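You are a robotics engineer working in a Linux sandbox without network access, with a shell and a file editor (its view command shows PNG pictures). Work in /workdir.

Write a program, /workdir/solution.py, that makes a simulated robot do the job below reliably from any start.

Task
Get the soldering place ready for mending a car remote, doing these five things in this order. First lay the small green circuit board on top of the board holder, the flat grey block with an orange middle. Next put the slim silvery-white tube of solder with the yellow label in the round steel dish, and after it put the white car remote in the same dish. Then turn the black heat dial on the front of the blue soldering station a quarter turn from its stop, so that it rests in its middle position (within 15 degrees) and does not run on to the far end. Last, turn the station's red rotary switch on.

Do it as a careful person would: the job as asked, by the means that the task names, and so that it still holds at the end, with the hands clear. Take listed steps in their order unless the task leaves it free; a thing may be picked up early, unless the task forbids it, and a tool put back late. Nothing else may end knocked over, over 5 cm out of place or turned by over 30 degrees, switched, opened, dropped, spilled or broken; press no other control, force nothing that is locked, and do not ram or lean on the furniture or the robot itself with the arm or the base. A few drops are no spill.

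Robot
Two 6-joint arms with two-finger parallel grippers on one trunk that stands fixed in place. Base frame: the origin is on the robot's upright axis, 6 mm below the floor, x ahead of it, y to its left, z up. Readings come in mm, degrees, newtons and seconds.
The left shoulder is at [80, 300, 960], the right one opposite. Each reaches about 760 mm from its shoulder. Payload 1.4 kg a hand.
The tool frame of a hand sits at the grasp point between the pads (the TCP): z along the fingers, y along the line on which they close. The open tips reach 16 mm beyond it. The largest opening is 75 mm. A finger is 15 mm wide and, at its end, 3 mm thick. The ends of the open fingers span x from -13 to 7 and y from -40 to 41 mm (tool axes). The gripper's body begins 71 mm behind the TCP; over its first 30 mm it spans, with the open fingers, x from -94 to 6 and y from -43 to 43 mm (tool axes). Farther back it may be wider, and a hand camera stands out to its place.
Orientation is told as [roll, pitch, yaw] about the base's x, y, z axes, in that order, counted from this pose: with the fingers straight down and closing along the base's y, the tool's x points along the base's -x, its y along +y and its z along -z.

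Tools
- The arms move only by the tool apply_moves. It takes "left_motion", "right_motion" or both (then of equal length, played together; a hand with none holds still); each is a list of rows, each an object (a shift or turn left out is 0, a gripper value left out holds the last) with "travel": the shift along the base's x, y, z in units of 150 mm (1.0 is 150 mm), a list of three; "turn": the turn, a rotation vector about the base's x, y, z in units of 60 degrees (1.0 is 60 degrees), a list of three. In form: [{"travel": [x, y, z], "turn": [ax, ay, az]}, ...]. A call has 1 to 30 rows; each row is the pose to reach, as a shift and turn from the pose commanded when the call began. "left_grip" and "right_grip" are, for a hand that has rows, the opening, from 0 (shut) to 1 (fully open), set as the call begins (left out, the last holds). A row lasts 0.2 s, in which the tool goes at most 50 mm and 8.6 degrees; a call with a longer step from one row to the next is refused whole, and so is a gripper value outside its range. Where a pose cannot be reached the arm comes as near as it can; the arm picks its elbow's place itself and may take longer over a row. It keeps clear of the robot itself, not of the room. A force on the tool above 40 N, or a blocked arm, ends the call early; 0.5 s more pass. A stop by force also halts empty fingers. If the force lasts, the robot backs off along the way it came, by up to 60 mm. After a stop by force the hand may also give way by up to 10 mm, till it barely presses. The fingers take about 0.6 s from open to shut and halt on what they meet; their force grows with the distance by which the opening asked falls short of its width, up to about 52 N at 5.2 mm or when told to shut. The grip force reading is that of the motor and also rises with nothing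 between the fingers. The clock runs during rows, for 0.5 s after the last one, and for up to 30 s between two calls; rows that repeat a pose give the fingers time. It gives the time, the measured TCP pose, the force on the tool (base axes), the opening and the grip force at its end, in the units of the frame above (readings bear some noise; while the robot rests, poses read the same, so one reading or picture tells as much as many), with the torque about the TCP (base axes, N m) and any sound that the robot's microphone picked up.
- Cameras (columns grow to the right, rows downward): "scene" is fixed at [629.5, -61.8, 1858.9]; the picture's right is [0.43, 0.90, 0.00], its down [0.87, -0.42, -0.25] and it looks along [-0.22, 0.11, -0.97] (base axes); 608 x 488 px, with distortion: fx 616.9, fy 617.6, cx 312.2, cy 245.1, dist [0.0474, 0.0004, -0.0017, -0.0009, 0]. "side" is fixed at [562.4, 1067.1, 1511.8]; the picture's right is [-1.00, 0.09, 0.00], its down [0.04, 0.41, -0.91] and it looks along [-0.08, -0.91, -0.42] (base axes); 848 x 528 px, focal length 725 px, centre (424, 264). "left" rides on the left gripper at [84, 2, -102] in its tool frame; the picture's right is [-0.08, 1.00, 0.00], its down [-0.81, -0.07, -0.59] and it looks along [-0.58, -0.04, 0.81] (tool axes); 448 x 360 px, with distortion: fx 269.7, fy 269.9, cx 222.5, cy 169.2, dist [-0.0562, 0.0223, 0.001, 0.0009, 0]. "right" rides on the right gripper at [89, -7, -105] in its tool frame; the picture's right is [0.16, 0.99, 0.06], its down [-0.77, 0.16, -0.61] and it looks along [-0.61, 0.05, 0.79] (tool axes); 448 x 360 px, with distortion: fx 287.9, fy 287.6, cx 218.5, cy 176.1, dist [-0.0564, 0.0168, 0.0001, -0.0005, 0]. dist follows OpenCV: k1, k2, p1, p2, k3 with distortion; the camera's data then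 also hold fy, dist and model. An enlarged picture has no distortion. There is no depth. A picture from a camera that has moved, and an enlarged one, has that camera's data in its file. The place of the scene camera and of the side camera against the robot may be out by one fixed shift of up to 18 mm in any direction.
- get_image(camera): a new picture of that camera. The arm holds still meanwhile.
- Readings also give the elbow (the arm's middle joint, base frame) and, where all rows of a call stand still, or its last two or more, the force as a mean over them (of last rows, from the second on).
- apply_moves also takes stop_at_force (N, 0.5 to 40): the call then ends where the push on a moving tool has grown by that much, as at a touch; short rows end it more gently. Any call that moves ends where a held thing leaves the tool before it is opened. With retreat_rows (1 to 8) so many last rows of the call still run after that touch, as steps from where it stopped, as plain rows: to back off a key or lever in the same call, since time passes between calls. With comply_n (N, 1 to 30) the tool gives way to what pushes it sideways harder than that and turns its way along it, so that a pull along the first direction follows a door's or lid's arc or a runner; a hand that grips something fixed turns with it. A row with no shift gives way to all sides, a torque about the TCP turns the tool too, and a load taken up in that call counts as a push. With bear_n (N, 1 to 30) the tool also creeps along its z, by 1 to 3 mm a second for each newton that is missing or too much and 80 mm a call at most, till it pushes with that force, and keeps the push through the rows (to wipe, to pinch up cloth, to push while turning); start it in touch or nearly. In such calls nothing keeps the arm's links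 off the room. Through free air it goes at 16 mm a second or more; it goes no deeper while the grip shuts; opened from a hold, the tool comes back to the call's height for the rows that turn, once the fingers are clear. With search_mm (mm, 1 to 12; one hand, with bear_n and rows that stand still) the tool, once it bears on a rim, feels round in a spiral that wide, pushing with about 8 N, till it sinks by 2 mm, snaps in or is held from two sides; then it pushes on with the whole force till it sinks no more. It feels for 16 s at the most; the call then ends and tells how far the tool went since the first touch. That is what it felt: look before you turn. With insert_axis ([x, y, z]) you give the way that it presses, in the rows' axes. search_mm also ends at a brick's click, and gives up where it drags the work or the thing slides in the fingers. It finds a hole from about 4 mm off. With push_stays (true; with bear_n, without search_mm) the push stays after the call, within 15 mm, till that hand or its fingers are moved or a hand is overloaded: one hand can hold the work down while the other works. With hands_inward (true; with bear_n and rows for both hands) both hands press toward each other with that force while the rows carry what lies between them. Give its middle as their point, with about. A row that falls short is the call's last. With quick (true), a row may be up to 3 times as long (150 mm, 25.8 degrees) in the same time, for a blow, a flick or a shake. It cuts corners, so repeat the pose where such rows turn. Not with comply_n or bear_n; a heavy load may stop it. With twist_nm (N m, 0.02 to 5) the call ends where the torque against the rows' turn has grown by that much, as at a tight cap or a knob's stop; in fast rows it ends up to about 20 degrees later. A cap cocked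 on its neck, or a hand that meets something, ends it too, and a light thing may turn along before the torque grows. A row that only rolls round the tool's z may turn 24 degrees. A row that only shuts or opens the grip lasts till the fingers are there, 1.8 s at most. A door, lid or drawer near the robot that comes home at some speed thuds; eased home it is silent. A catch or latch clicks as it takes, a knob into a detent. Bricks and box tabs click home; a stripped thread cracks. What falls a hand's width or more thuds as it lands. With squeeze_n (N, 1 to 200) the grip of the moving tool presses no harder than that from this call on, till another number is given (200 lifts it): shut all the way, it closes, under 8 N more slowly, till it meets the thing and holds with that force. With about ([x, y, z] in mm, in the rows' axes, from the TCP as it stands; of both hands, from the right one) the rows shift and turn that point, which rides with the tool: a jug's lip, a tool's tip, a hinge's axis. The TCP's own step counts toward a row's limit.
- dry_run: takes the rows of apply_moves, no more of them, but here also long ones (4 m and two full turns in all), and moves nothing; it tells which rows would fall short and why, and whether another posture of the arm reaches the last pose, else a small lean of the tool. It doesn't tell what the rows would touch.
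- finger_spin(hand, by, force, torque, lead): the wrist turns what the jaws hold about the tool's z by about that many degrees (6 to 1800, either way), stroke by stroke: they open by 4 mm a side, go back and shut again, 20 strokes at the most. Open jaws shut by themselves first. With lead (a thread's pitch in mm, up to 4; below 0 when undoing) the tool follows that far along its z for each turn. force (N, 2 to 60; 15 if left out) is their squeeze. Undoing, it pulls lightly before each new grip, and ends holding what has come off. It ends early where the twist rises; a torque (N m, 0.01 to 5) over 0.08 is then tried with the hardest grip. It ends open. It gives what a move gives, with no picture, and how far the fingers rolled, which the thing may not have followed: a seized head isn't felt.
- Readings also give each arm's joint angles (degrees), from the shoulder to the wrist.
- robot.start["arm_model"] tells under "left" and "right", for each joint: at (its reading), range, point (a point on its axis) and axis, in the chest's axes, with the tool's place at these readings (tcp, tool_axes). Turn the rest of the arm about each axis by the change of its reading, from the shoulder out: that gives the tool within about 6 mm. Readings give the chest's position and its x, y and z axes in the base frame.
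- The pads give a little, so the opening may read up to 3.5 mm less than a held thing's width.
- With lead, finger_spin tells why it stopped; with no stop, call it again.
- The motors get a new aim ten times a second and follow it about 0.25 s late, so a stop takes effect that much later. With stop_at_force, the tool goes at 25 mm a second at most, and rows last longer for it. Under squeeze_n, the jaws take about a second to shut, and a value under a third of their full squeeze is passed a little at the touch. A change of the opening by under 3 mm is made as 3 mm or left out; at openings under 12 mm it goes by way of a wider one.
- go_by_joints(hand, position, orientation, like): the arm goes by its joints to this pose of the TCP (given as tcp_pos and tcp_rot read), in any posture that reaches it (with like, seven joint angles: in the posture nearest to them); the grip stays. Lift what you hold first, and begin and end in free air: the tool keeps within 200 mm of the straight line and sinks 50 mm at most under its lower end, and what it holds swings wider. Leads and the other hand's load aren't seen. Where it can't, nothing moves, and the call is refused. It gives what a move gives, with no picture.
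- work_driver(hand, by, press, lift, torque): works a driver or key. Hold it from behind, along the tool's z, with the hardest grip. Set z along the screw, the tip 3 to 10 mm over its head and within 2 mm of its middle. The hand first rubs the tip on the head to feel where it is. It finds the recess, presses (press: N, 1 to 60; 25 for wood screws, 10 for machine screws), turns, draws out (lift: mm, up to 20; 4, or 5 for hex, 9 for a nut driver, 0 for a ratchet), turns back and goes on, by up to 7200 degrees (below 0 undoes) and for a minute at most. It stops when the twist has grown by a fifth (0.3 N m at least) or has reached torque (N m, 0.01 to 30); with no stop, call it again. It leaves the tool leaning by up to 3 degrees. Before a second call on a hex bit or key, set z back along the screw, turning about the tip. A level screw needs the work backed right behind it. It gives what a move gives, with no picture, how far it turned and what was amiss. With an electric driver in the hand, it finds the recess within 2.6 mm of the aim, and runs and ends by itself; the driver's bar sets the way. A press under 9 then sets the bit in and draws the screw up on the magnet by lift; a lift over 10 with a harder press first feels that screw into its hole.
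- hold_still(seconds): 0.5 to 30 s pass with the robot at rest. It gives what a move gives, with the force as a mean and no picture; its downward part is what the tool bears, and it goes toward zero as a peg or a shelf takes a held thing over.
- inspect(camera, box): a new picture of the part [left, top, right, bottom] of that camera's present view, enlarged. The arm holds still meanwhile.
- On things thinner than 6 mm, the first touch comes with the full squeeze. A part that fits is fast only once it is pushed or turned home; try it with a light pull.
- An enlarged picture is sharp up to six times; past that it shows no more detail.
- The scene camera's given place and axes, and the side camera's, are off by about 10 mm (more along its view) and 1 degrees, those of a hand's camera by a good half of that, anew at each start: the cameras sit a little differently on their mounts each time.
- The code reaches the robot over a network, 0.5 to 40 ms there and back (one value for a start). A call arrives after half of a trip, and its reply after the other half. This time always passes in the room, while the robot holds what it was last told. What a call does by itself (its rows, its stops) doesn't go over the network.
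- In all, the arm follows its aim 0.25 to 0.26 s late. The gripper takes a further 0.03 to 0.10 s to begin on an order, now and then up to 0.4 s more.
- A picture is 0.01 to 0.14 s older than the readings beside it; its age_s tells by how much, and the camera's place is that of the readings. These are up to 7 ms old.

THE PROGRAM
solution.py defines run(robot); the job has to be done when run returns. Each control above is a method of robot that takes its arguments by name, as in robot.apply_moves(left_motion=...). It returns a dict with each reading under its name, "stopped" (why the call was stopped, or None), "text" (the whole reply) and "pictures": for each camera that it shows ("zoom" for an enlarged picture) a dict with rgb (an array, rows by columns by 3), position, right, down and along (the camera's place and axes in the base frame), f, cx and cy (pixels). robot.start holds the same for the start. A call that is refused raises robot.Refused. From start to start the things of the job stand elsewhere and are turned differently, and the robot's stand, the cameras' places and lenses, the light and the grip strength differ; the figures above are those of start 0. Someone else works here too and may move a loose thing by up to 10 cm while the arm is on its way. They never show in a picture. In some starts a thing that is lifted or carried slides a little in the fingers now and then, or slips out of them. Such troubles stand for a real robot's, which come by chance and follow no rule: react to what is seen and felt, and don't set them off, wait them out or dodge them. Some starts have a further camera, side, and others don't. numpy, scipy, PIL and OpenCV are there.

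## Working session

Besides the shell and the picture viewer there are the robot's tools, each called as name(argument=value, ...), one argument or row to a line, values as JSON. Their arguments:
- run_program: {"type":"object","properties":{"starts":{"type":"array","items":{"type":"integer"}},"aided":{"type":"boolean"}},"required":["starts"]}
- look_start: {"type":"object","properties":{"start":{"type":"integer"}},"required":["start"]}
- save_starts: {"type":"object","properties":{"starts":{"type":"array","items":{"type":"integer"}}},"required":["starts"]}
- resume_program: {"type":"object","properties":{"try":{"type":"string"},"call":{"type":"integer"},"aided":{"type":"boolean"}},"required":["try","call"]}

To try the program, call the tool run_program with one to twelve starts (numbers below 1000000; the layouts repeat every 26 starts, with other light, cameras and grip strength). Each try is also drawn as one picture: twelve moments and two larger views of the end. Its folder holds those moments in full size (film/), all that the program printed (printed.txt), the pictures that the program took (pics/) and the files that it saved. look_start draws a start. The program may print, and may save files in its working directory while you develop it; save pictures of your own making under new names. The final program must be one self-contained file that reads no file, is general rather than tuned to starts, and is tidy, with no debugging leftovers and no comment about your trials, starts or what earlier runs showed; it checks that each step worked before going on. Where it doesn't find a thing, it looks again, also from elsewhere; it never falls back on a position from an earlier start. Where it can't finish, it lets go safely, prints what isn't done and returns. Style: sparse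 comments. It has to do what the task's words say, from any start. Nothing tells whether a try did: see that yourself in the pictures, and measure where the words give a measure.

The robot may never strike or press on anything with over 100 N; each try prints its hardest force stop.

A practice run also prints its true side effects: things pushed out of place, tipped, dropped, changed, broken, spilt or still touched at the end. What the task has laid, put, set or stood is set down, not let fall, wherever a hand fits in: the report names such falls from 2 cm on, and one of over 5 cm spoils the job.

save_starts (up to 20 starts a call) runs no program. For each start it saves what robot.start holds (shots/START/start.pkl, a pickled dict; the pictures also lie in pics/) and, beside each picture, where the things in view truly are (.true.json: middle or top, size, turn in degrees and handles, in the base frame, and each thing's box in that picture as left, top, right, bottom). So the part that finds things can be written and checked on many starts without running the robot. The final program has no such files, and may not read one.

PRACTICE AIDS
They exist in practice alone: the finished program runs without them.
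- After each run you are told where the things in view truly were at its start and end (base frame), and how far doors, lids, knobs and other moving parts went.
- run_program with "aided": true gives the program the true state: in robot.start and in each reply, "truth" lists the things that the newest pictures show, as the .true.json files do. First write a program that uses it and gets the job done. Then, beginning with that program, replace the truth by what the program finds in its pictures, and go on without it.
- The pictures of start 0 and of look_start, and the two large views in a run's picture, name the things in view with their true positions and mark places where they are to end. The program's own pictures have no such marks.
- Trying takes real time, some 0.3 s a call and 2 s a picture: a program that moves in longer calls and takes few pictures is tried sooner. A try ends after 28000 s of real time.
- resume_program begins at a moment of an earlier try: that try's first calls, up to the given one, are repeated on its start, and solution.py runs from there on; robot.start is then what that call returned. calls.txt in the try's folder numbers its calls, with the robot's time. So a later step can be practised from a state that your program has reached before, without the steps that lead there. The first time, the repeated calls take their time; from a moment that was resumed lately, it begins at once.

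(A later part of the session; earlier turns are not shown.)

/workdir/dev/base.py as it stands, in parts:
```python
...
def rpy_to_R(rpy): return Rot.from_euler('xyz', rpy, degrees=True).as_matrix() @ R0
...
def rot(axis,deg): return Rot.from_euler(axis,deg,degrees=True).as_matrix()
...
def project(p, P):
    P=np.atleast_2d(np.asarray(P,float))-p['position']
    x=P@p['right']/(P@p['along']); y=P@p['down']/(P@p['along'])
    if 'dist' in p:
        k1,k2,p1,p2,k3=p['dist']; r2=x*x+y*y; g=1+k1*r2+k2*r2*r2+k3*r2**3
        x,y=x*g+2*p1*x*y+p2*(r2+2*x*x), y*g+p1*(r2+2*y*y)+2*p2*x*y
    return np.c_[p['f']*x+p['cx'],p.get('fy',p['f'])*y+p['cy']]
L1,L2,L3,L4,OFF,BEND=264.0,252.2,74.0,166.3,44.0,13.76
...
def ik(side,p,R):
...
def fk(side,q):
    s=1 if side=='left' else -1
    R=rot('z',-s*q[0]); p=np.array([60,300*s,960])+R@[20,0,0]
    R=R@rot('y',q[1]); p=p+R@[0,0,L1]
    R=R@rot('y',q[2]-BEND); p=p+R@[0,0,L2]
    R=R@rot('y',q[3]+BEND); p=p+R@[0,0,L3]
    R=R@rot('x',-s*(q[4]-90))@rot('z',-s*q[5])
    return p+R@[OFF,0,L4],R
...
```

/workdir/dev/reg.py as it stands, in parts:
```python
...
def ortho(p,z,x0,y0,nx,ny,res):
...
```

View /tmp/a.png

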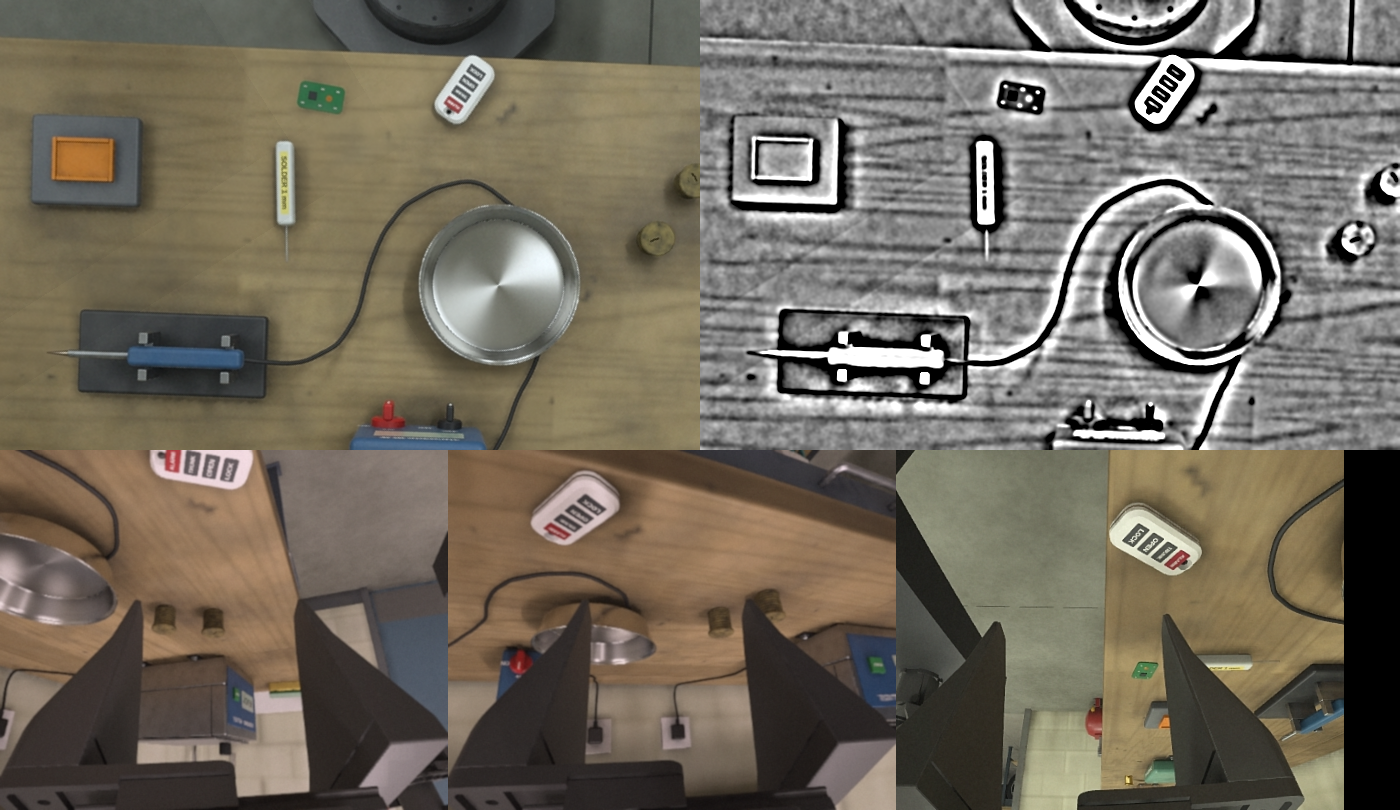

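```bash
cd /workdir; cat >> dev/reg.py <<'E'
from scipy.optimize import least_squares
from scipy import ndimage as ndi
def axes(p):
    return Rot.from_matrix(np.c_[p['right'],p['down'],p['along']]).as_matrix()
def moved(p,d):
    M=Rot.from_rotvec(d[3:6],degrees=True).as_matrix()@axes(p)
    return dict(p,position=p['position']+d[:3],right=M[:,0],down=M[:,1],along=M[:,2])
def rays(p,uv):
    uv=np.atleast_2d(np.asarray(uv,float))
    K=np.array([[p['f'],0,p['cx']],[0,p.get('fy',p['f']),p['cy']],[0,0,1]])
    n=cv2.undistortPoints(uv.reshape(-1,1,2),K,np.array(p.get('dist',np.zeros(5)),float)).reshape(-1,2)
    return np.c_[n,np.ones(len(n))]@axes(p).T
def hit(p,uv,z):
    r=rays(p,uv);return p['position']+r*((z-p['position'][2])/r[:,2:3])
def logs(rgb,s=1.0):
    f=cv2.GaussianBlur(rgb.astype(np.float32),(0,0),s)+4
    l=np.log(f)
    return l.mean(2),l[...,0]-l[...,1],l[...,1]-l[...,2]
def woodmask(rgb,valid):
    l,a,b=logs(rgb)
    c=valid&(a+b>0.35)
    if c.sum()<50: return c
    a0,b0,l0=np.median(a[c]),np.median(b[c]),np.median(l[c])
    m=valid&(np.hypot(a-a0,b-b0)<0.14)&(l>l0-0.8)&(l<l0+0.45)
    m=cv2.morphologyEx(m.astype(np.uint8),cv2.MORPH_CLOSE,np.ones((2,2)))
    return cv2.erode(m,np.ones((5,5)))>0
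def grain(g,m,s1,s2):
    w=m.astype(np.float32)
    def sm(x,s): return cv2.GaussianBlur(x*w,(0,0),s)/np.maximum(cv2.GaussianBlur(w,(0,0),s),1e-3)
    h=sm(g,s1)-sm(g,s2); h=h-sm(h,s2)
    return h/np.sqrt(sm(h*h,2*s2)+0.004**2)*w
X0,Y0,NX,NY=300,-560,560,1000
class Map:
    def __init__(s,pics,z):
        s.z=z;s.lv={}
        O=[ortho(p,z,X0,Y0,NX,NY,1.0) for p in pics]
        W=[woodmask(im,m) for im,m in O]
        s.mask=np.any(W,0)
        for res,s1,s2 in [(3,2.4,8),(1.5,1.3,5)]:
            acc=sum(grain(logs(im,0.3)[0],w,s1,s2) for (im,m),w in zip(O,W))/np.maximum(np.sum(W,0),1)
            s.lv[res]=acc.astype(np.float32)
def handprep(p):
    h,w=p['rgb'].shape[:2]
    K=np.array([[p['f'],0,p['cx']],[0,p.get('fy',p['f']),p['cy']],[0,0,1]])
    rgb=cv2.undistort(p['rgb'],K,np.array(p.get('dist',np.zeros(5)),float))
    u,v=np.meshgrid(np.arange(w),np.arange(h))
    r=np.dstack([(u-K[0,2])/K[0,0],(v-K[1,2])/K[1,1],np.ones((h,w))])@axes(p).T
    steep=-r[...,2]/np.linalg.norm(r,axis=2)>0.3
    m=woodmask(rgb,steep&(rgb.max(2)>0))
    return logs(rgb,0.5)[0],m,K
def warp(g,m,K,p,z,x0,y0,n,res):
    M=K@axes(p).T@np.c_[[0,res,0],[res,0,0],np.array([x0,y0,z])-p['position']]
    G=cv2.warpPerspective(g,M,(n,n),flags=cv2.INTER_LINEAR|cv2.WARP_INVERSE_MAP)
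    W=cv2.warpPerspective(m.astype(np.uint8),M,(n,n),flags=cv2.INTER_NEAREST|cv2.WARP_INVERSE_MAP)>0
    k=np.arange(n)
    return G,W&(M[2,0]*k[None]+M[2,1]*k[:,None]+M[2,2]>0)
def sample(im,x0,y0,n,res):
    return cv2.warpAffine(im,np.array([[res,0,y0-Y0],[0,res,x0-X0]],float),(n,n),flags=cv2.INTER_LINEAR|cv2.WARP_INVERSE_MAP)
def refine(mp,g,m,K,p,d,x0,y0,res,s1,s2,its):
    n=int(360/res)
    T=sample(mp.lv[res],x0,y0,n,res);TM=sample(mp.mask.astype(np.float32),x0,y0,n,res)>0.99
    X,Y=np.meshgrid(x0+res*np.arange(n),y0+res*np.arange(n),indexing='ij')
    for it in range(its):
        q=moved(p,d);G,W=warp(g,m,K,q,mp.z,x0,y0,n,res);W&=TM
        if W.sum()*res*res<2000: return d,0,0,None
        G=grain(G,W,s1/res,s2/res);W=cv2.erode(W.astype(np.uint8),np.ones((3,3)))>0
        def jac(I):
            gx,gy=np.gradient(I,res);gx,gy=gx[W],gy[W]
            r=np.c_[X[W],Y[W],np.full(W.sum(),mp.z)]-q['position']
            nrm=np.c_[gx,gy,-(gx*r[:,0]+gy*r[:,1])/r[:,2]]
            return np.c_[nrm,np.radians(np.cross(r,nrm))]
        J=jac(0.5*(T+G));e=(G-T)[W];w=1/(1+(e/1.0)**2)
        H=(J.T*w)@J
        pr=np.diag(np.array([1/20]*3+[1/6]*3)**2)*10
        st=np.linalg.solve(H+pr,(J.T*w)@e-pr@d);d=d+1.4*st
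    cc=np.corrcoef(G[W],T[W])[0,1]
    return d,cc,W.sum()*res*res,np.linalg.inv(H+pr)*np.var(e)*15
def register(mp,p,span=7.5):
    g,m,K=handprep(p)
    a=p['along'][:2]/np.linalg.norm(p['along'][:2])
    c=p['position'][:2]+a*170; x0,y0=c-180;n=120;S=20
    T=sample(mp.lv[3],x0-3*S,y0-3*S,n+2*S,3)
    C=[]
    gr=np.arange(-span,span+.1,2.5)
    for rx in gr:
      for ry in gr:
        for rz in gr:
          for dz in (-8,4):
            d=np.array([0,0,dz,rx,ry,rz],float)
            G,W=warp(g,m,K,moved(p,d),mp.z,x0,y0,n,3);G=grain(G,W,0.8,8/3)
            r=cv2.matchTemplate(T,G,cv2.TM_CCORR)/np.sqrt(W.sum()+100)
            i,j=np.unravel_index(r.argmax(),r.shape);d[:2]=3*(i-S),3*(j-S)
            C.append((r[i,j],d))
    C.sort(key=lambda c:-c[0])
    Rr=[refine(mp,g,m,K,p,d,x0,y0,3,2.4,8,15) for _,d in C[:8]]
    b=max(Rr,key=lambda r:r[1]*np.sqrt(r[2]))
    return refine(mp,g,m,K,p,b[0],x0,y0,1.5,1.3,5,15),b[1]
def calib_scene(pics,T):
    obs=[]
    for p in pics:
        l,a,b=logs(p['rgb'],0.7)
        for nm,mask,dz in [('remote circuit board',a<-0.25,-1.4),('board holder',a+b>1.15,-1),('car remote',None,-3),('solder dispenser',None,-4)]:
            t=T[nm];P=np.r_[t['centre'][:2],t['foot_top_z'][1]+dz]
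            if nm=='solder dispenser':
                y=np.radians(t['yaw']);P[:2]-=17.5*np.array([np.cos(y),np.sin(y)])
            u,v=project(p,P)[0];s=p['f']/950
            if not(70*s<u<608-70*s and 70*s<v<486-70*s): continue
            if mask is None:
                w=(slice(max(0,int(v-60*s)),int(v+60*s)),slice(max(0,int(u-60*s)),int(u+60*s)))
                bl=np.log(p['rgb'][...,2]+4.0);mask=bl>np.median(bl[w])+0.45
            lab,n=ndi.label(ndi.binary_fill_holes(mask));best=None
            for k in range(1,n+1):
                yy,xx=np.nonzero(lab==k)
                if 700<len(yy)/s/s<3500:
                    c=np.array([xx.mean(),yy.mean()]);dd=np.hypot(*(c-[u,v]))/s
                    if dd<45 and(best is None or dd<best[0]): best=(dd,c)
            if best: obs.append((p,P,best[1],nm))
    f=lambda d:np.r_[np.concatenate([(project(moved(p,d),P)[0]-c)*950/p['f']/0.7 for p,P,c,_ in obs]),d[:3]/8,d[3:]/0.7]
    r=least_squares(f,np.zeros(6),loss='soft_l1')
    print('scene err',r.x.round(2),[o[3][:6] for o in obs],(r.fun[:-6]*.7).round(1))
    return r.x
E
cat > dev/v2.py <<'E'
from reg import *
import time,sys
np.set_printoptions(precision=1,suppress=True,linewidth=200)
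run=sys.argv[1]
D=pickle.load(open(f'../runs/{run}/data.pkl','rb'))
pics=[p for p,t in D['scene'][1:]]
e=calib_scene([p for p,t in D['scene']],D['T']);zt=D['T']['board holder']['foot_top_z'][0]
mp=Map([moved(p,e) for p in pics],zt)
out=[]
for h,p,t,(cp,cR,o) in D['hand']:
    t0=time.time();(d,cc,ar,cov),c0=register(mp,p)
    R=rpy_to_R(o[h+'_tcp_rot']);tcp=np.array(o[h+'_tcp_pos'])
    dt=p['position']+d[:3]+Rot.from_rotvec(d[3:],degrees=True).apply(tcp-p['position'])-tcp
    print(h[0],np.delete(o[h+'_joint angles'],2).round(),'dTCP',dt,'rot(tool)',R.T@d[3:],f'cc {c0:.2f} {cc:.2f} ar {ar/100:.0f}', np.sqrt(np.diag(cov))[[2,4]] if cov is not None else '')
    out.append((h,p,o,d,cc,ar,cov,cp,cR))
pickle.dump(out,open(f'/tmp/reg_{run}.pkl','wb'))
print(time.time()-t0)
E
cd dev; python3 v2.py 005_start4 | tr -s ' '
```

```text
scene err [ 4.6 4.5 -24.8 1.2 -0.8 1.3] ['remote', 'board ', 'car re', 'solder', 'board ', 'car re'] [ 0.5 -0.1 0.6 0.8 -0.1 0.2 0.1 0.7 -0.6 -0.9 -0.4 -0.5]
r [ 42. 36. 44. 75. 80. -22.] dTCP [-4.6 6. 0.8] rot(tool) [ 2.1 -1.4 0.4] cc 0.81 0.78 ar 348 [0.6 0.1]
r [-6. 24. 69. 74. 98. 31.] dTCP [0.4 2.3 2.2] rot(tool) [-0.9 -2.6 1.4] cc 0.84 0.74 ar 646 [0.3 0.1]
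r [ 43. 39. 42. 69. 81. -15.] dTCP [-5.3 6.3 1.1] rot(tool) [ 1.9 -1.6 0.4] cc 0.79 0.72 ar 371 [0.6 0.1]
r [ 53. 38. 48. 72. 106. 34.] dTCP [-6.3 9.5 0.2] rot(tool) [ 0.2 -2.7 1.4] cc 0.76 0.71 ar 493 [0.4 0.1]
r [ -3. 26. 66. 70. 110. 46.] dTCP [0.3 3.6 3.2] rot(tool) [-1.5 -2.2 1.9] cc 0.83 0.75 ar 623 [0.3 0. ]
r [ 54. 28. 68. 56. 110. 32.] dTCP [-6.8 8.5 1.1] rot(tool) [ 0. -2.7 1.4] cc 0.75 0.70 ar 470 [0.4 0.1]
r [ -4. 23. 68. 77. 77. -49.] dTCP [-1.7 0.3 1.2] rot(tool) [ 2.3 -1.2 0.3] cc 0.87 0.81 ar 522 [0.3 0.1]
r [ 2. 23. 68. 80. 80. -46.] dTCP [-1.7 -0.8 1.4] rot(tool) [ 2.2 -1.3 0.6] cc 0.85 0.79 ar 517 [0.3 0.1]
r [ 26. 29. 58. 83. 110. 61.] dTCP [-1.1 6.8 2.2] rot(tool) [-1.6 -2.4 1.9] cc 0.88 0.82 ar 601 [0.3 0. ]
r [ 32. 30. 54. 84. 74. -50.] dTCP [-2.7 3.7 0.9] rot(tool) [ 2.7 -0.1 0.5] cc 0.89 0.83 ar 302 [0.6 0.1]
r [-8. 21. 73. 72. 87. -9.] dTCP [-0.9 1. 1.6] rot(tool) [ 0.7 -2.6 0.7] cc 0.80 0.76 ar 602 [0.3 0. ]
r [ 25. 43. 38. 77. 106. 36.] dTCP [-2.6 6.4 2.8] rot(tool) [-0.6 -2.6 1.6] cc 0.83 0.78 ar 468 [0.4 0.1]
r [ 31. 13. 80. 63. 110. 38.] dTCP [-3.3 6.4 3.2] rot(tool) [-0.8 -2.8 1.8] cc 0.88 0.82 ar 561 [0.3 0. ]
r [19. 41. 36. 85. 97. 21.] dTCP [-2.2 6.3 2.4] rot(tool) [-0. -2.9 1.2] cc 0.82 0.77 ar 529 [0.4 0.1]
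r [-11. 19. 70. 68. 75. -32.] dTCP [-2.5 -1.3 2.9] rot(tool) [ 1.5 -1.7 0.5] cc 0.83 0.78 ar 530 [0.4 0.1]
r [ 24. 17. 78. 84. 68. -87.] dTCP [-0.7 0.2 1.2] rot(tool) [2.2 1.6 0.2] cc 0.91 0.84 ar 184 [0.7 0.2]
r [24. 31. 56. 72. 95. 13.] dTCP [-3.1 5.8 2.8] rot(tool) [ 0.3 -2.7 1. ] cc 0.83 0.81 ar 546 [0.3 0. ]
r [-4. 26. 65. 75. 95. 18.] dTCP [-0.5 2.2 1.5] rot(tool) [-0.2 -2.9 1.2] cc 0.82 0.75 ar 613 [0.3 0. ]
r [ -6. 25. 66. 78. 75. -51.] dTCP [-1.9 -0. 1.2] rot(tool) [ 2.2 -1. 0.3] cc 0.88 0.81 ar 529 [0.3 0.1]
r [23. 27. 64. 77. 97. 31.] dTCP [-2.1 5.3 1.6] rot(tool) [-0.5 -3. 1.2] cc 0.84 0.80 ar 569 [0.3 0.1]
r [ 23. 35. 52. 68. 86. -10.] dTCP [-2.8 3.4 3.1] rot(tool) [ 1.6 -2.1 0.9] cc 0.82 0.79 ar 459 [0.3 0. ]
r [17. 34. 52. 65. 86. -6.] dTCP [-3.1 4.4 3.1] rot(tool) [ 0.8 -2.1 0.7] cc 0.81 0.76 ar 427 [0.4 0.1]
l [ 34. 31. 55. 76. 101. 29.] dTCP [ -1.2 8.5 -10.5] rot(tool) [-1.9 3.1 1.5] cc 0.74 0.73 ar 525 [0.4 0.1]
l [ 38. 20. 78. 55. 85. -10.] dTCP [ 2.5 10. -12.5] rot(tool) [0.1 3.5 0.5] cc 0.87 0.83 ar 367 [0.4 0.1]
l [34. 33. 55. 83. 97. 37.] dTCP [-1.6 8.7 -8.6] rot(tool) [-2.4 2.9 1.2] cc 0.72 0.74 ar 437 [0.5 0.1]
l [ 36. 28. 64. 63. 80. -22.] dTCP [ 2.4 9.9 -12. ] rot(tool) [0.9 3.4 0. ] cc 0.86 0.80 ar 362 [0.4 0.1]
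l [40. 25. 70. 60. 92. 4.] dTCP [ 1.7 10.6 -12.2] rot(tool) [-0.6 3.6 1. ] cc 0.87 0.82 ar 399 [0.3 0.1]
l [ 40. 40. 43. 82. 105. 46.] dTCP [ 0.1 11.7 -10.7] rot(tool) [-2.9 2.7 1.7] cc 0.81 0.79 ar 525 [0.3 0.1]
l [ 37. 26. 65. 71. 105. 36.] dTCP [ -0.8 8.6 -11. ] rot(tool) [-2.4 2.9 1.8] cc 0.77 0.74 ar 515 [0.4 0.1]
l [ 37. 36. 51. 71. 86. -12.] dTCP [ 0.4 9.1 -11.2] rot(tool) [0.3 3.5 0.7] cc 0.89 0.83 ar 409 [0.3 0.1]
l [ 37. 23. 68. 76. 74. -48.] dTCP [ 1.3 8.1 -9.7] rot(tool) [ 2.2 2. -0.1] cc 0.88 0.83 ar 279 [0.5 0.1]
l [37. 25. 69. 63. 91. 2.] dTCP [ 0.9 9.5 -10.8] rot(tool) [-0.4 3.5 1. ] cc 0.86 0.80 ar 467 [0.3 0.1]
l [ 40. 26. 63. 70. 112. 44.] dTCP [ 1.1 10.7 -11.8] rot(tool) [-2.8 2.6 2.1] cc 0.76 0.73 ar 494 [0.4 0.1]
l [ 44. 28. 64. 68. 110. 42.] dTCP [ 1.5 12.2 -11.8] rot(tool) [-2.6 2.7 2.1] cc 0.83 0.80 ar 497 [0.3 0. ]
l [38. 45. 33. 83. 98. 21.] dTCP [ -1.3 10.7 -11.8] rot(tool) [-1.5 3.5 1.4] cc 0.86 0.81 ar 496 [0.3 0. ]
l [ 38. 23. 69. 66. 78. -29.] dTCP [ 1.6 8.9 -11.8] rot(tool) [1.2 2.9 0.2] cc 0.86 0.82 ar 326 [0.5 0.1]
l [37. 31. 57. 72. 88. -6.] dTCP [ 0.2 8.6 -10.4] rot(tool) [0.1 3.4 0.9] cc 0.88 0.82 ar 417 [0.4 0.1]
l [42. 32. 58. 73. 96. 20.] dTCP [ 1.1 11.9 -10. ] rot(tool) [-1.5 3.4 1.1] cc 0.84 0.82 ar 508 [0.3 0. ]
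l [ 38. 24. 65. 64. 81. -19.] dTCP [ 1. 7.9 -12.7] rot(tool) [0.7 3.5 0.4] cc 0.89 0.83 ar 365 [0.4 0.1]
l [ 36. 30. 60. 66. 80. -22.] dTCP [ 1. 8.1 -11.5] rot(tool) [0.9 3.2 0.4] cc 0.87 0.81 ar 375 [0.3 0.1]
l [ 33. 29. 62. 73. 74. -46.] dTCP [ 0.6 6.9 -10.7] rot(tool) [ 2. 2.2 -0.1] cc 0.87 0.82 ar 335 [0.4 0.1]
l [ 47. 34. 54. 81. 119. 68.] dTCP [ 1.2 13. -10.7] rot(tool) [-3.4 1.6 2.6] cc 0.79 0.78 ar 420 [0.4 0.1]
l [ 44. 30. 59. 81. 106. 56.] dTCP [ -1. 10.9 -10.6] rot(tool) [-3.2 2. 2. ] cc 0.77 0.77 ar 416 [0.4 0.1]
l [ 35. 30. 62. 72. 85. -19.] dTCP [ 0.3 8.2 -9.8] rot(tool) [0.5 3.1 0.6] cc 0.85 0.80 ar 373 [0.4 0.1]
1.2494421005249023
```

```bash
cd /workdir; cat > dev/v3.py <<'E'
from reg import *
import sys
np.set_printoptions(precision=2,suppress=True,linewidth=200)
out=pickle.load(open(f'/tmp/reg_{sys.argv[1]}.pkl','rb'))
out=[o for o in out if o[4]>0.55]
def lever(q):
    a2=np.radians(q[1]);a3=a2+np.radians(q[2]-BEND);a4=np.radians(q[1]+q[2]+q[3])
    t4=0.9*0.13*np.sin(a4);t3=t4+1.9*.25*np.sin(a3);t2=t3+3*.26*np.sin(a2)
    return np.array([0,t2,t3,t4,0,0])
def res(x,mode):
    r=[];prev={}
    for h,p,o,d,cc,ar,cov,cp,cR in out:
        y=x[4:28] if h=='left' else x[28:]
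        pr,Rr=np.array(o[h+'_tcp_pos']),rpy_to_R(o[h+'_tcp_rot'])
        q=ik(h,pr,Rr)[0]
        dirn=np.tanh((q-prev.get(h,q))/1.0);prev[h]=q
        pt,Rt=fk(h,q+y[:6]+(mode>0)*y[12:18]*lever(q)+(mode>1)*y[18:24]*dirn)
        c=pt+Rt@(Rr.T@(p['position']-pr)+y[6:9]);M=Rt@Rot.from_rotvec(y[9:12],degrees=True).as_matrix()@Rr.T@axes(p)
        W=rot('z',x[3]);c=W@(c-[500,0,0])+[500,0,0]+x[:3]*[1,1,0];M=W@M
        m=moved(p,d)
        # residual at the TCP
        tt=axes(p).T@(pr-p['position'])
        r.append(np.r_[(c+M@tt)-(m['position']+axes(m)@tt),Rot.from_matrix(M@axes(m).T).as_rotvec(degrees=True)])
    return np.array(r)
sg=np.r_[[1,1,1,.2],np.tile(np.r_[[1.5]*6,[4]*3,[.5]*3,[1]*6,[.3]*6],2)]
for mode in range(3):
    s=least_squares(lambda x:np.r_[(res(x,mode)/[.6,.6,.6,.15,.15,.15]).ravel(),x/sg],np.zeros(52))
    print(mode,'rms',res(s.x,mode).std(0),s.x[:4])
    for y in (s.x[4:28],s.x[28:]): print('  off',y[:6],'cam',y[6:12],'sag',y[13:16],'bl',y[18:])
E
cd dev; python3 v3.py 005_start4 | tr -s ' '
```

```text
0 rms [0.55 0.87 0.92 0.3 0.16 0.13] [-3.2 -5.9 0. -0.86]
 off [-1.6 1.74 -0.92 2.61 -0.19 -1.41] cam [-0.55 0.3 1.28 -0.32 0.12 0.15] sag [-0. 0. -0.] bl [ 0. -0. -0. -0. -0. -0.]
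 off [ 1.38 -0.21 0.11 -2.18 1.25 1.27] cam [ 3.01 0.51 -0.02 -0.09 -0.16 0.12] sag [0. 0. 0.] bl [0. 0. 0. 0. 0. 0.]
1 rms [0.54 0.89 0.71 0.3 0.14 0.13] [-3.22 -5.16 -0. -0.76]
 off [-1.56 2.7 -1.21 2.74 -0.21 -1.47] cam [-0.45 0.19 1.47 -0.33 0.11 0.16] sag [-0.91 -0.01 0.45] bl [-0. -0. 0. -0. -0. -0.]
 off [ 1.32 -1.53 -0.26 -2.45 1.31 1.31] cam [ 2.69 0.41 -0.23 -0.14 -0.14 0.12] sag [1.23 1.66 1.08] bl [0. 0. 0. 0. 0. 0.]
2 rms [0.43 0.67 0.65 0.28 0.13 0.11] [-4.4 -4.86 0. -0.69]
 off [-1.65 2.54 -1.1 2.45 -0.22 -1.6 ] cam [-0.96 0.27 -0.4 -0.28 0.07 0.17] sag [-0.43 -0.09 0.36] bl [-0.16 -0.06 0.01 0.01 -0.05 -0.03]
 off [ 1.27 -1.31 -0.45 -2.21 1.32 1.32] cam [ 2.51 0.33 0.17 -0.14 -0.25 0.13] sag [1.25 1.2 1.28] bl [-0.05 0.02 0.07 -0.01 -0.14 0. ]
```

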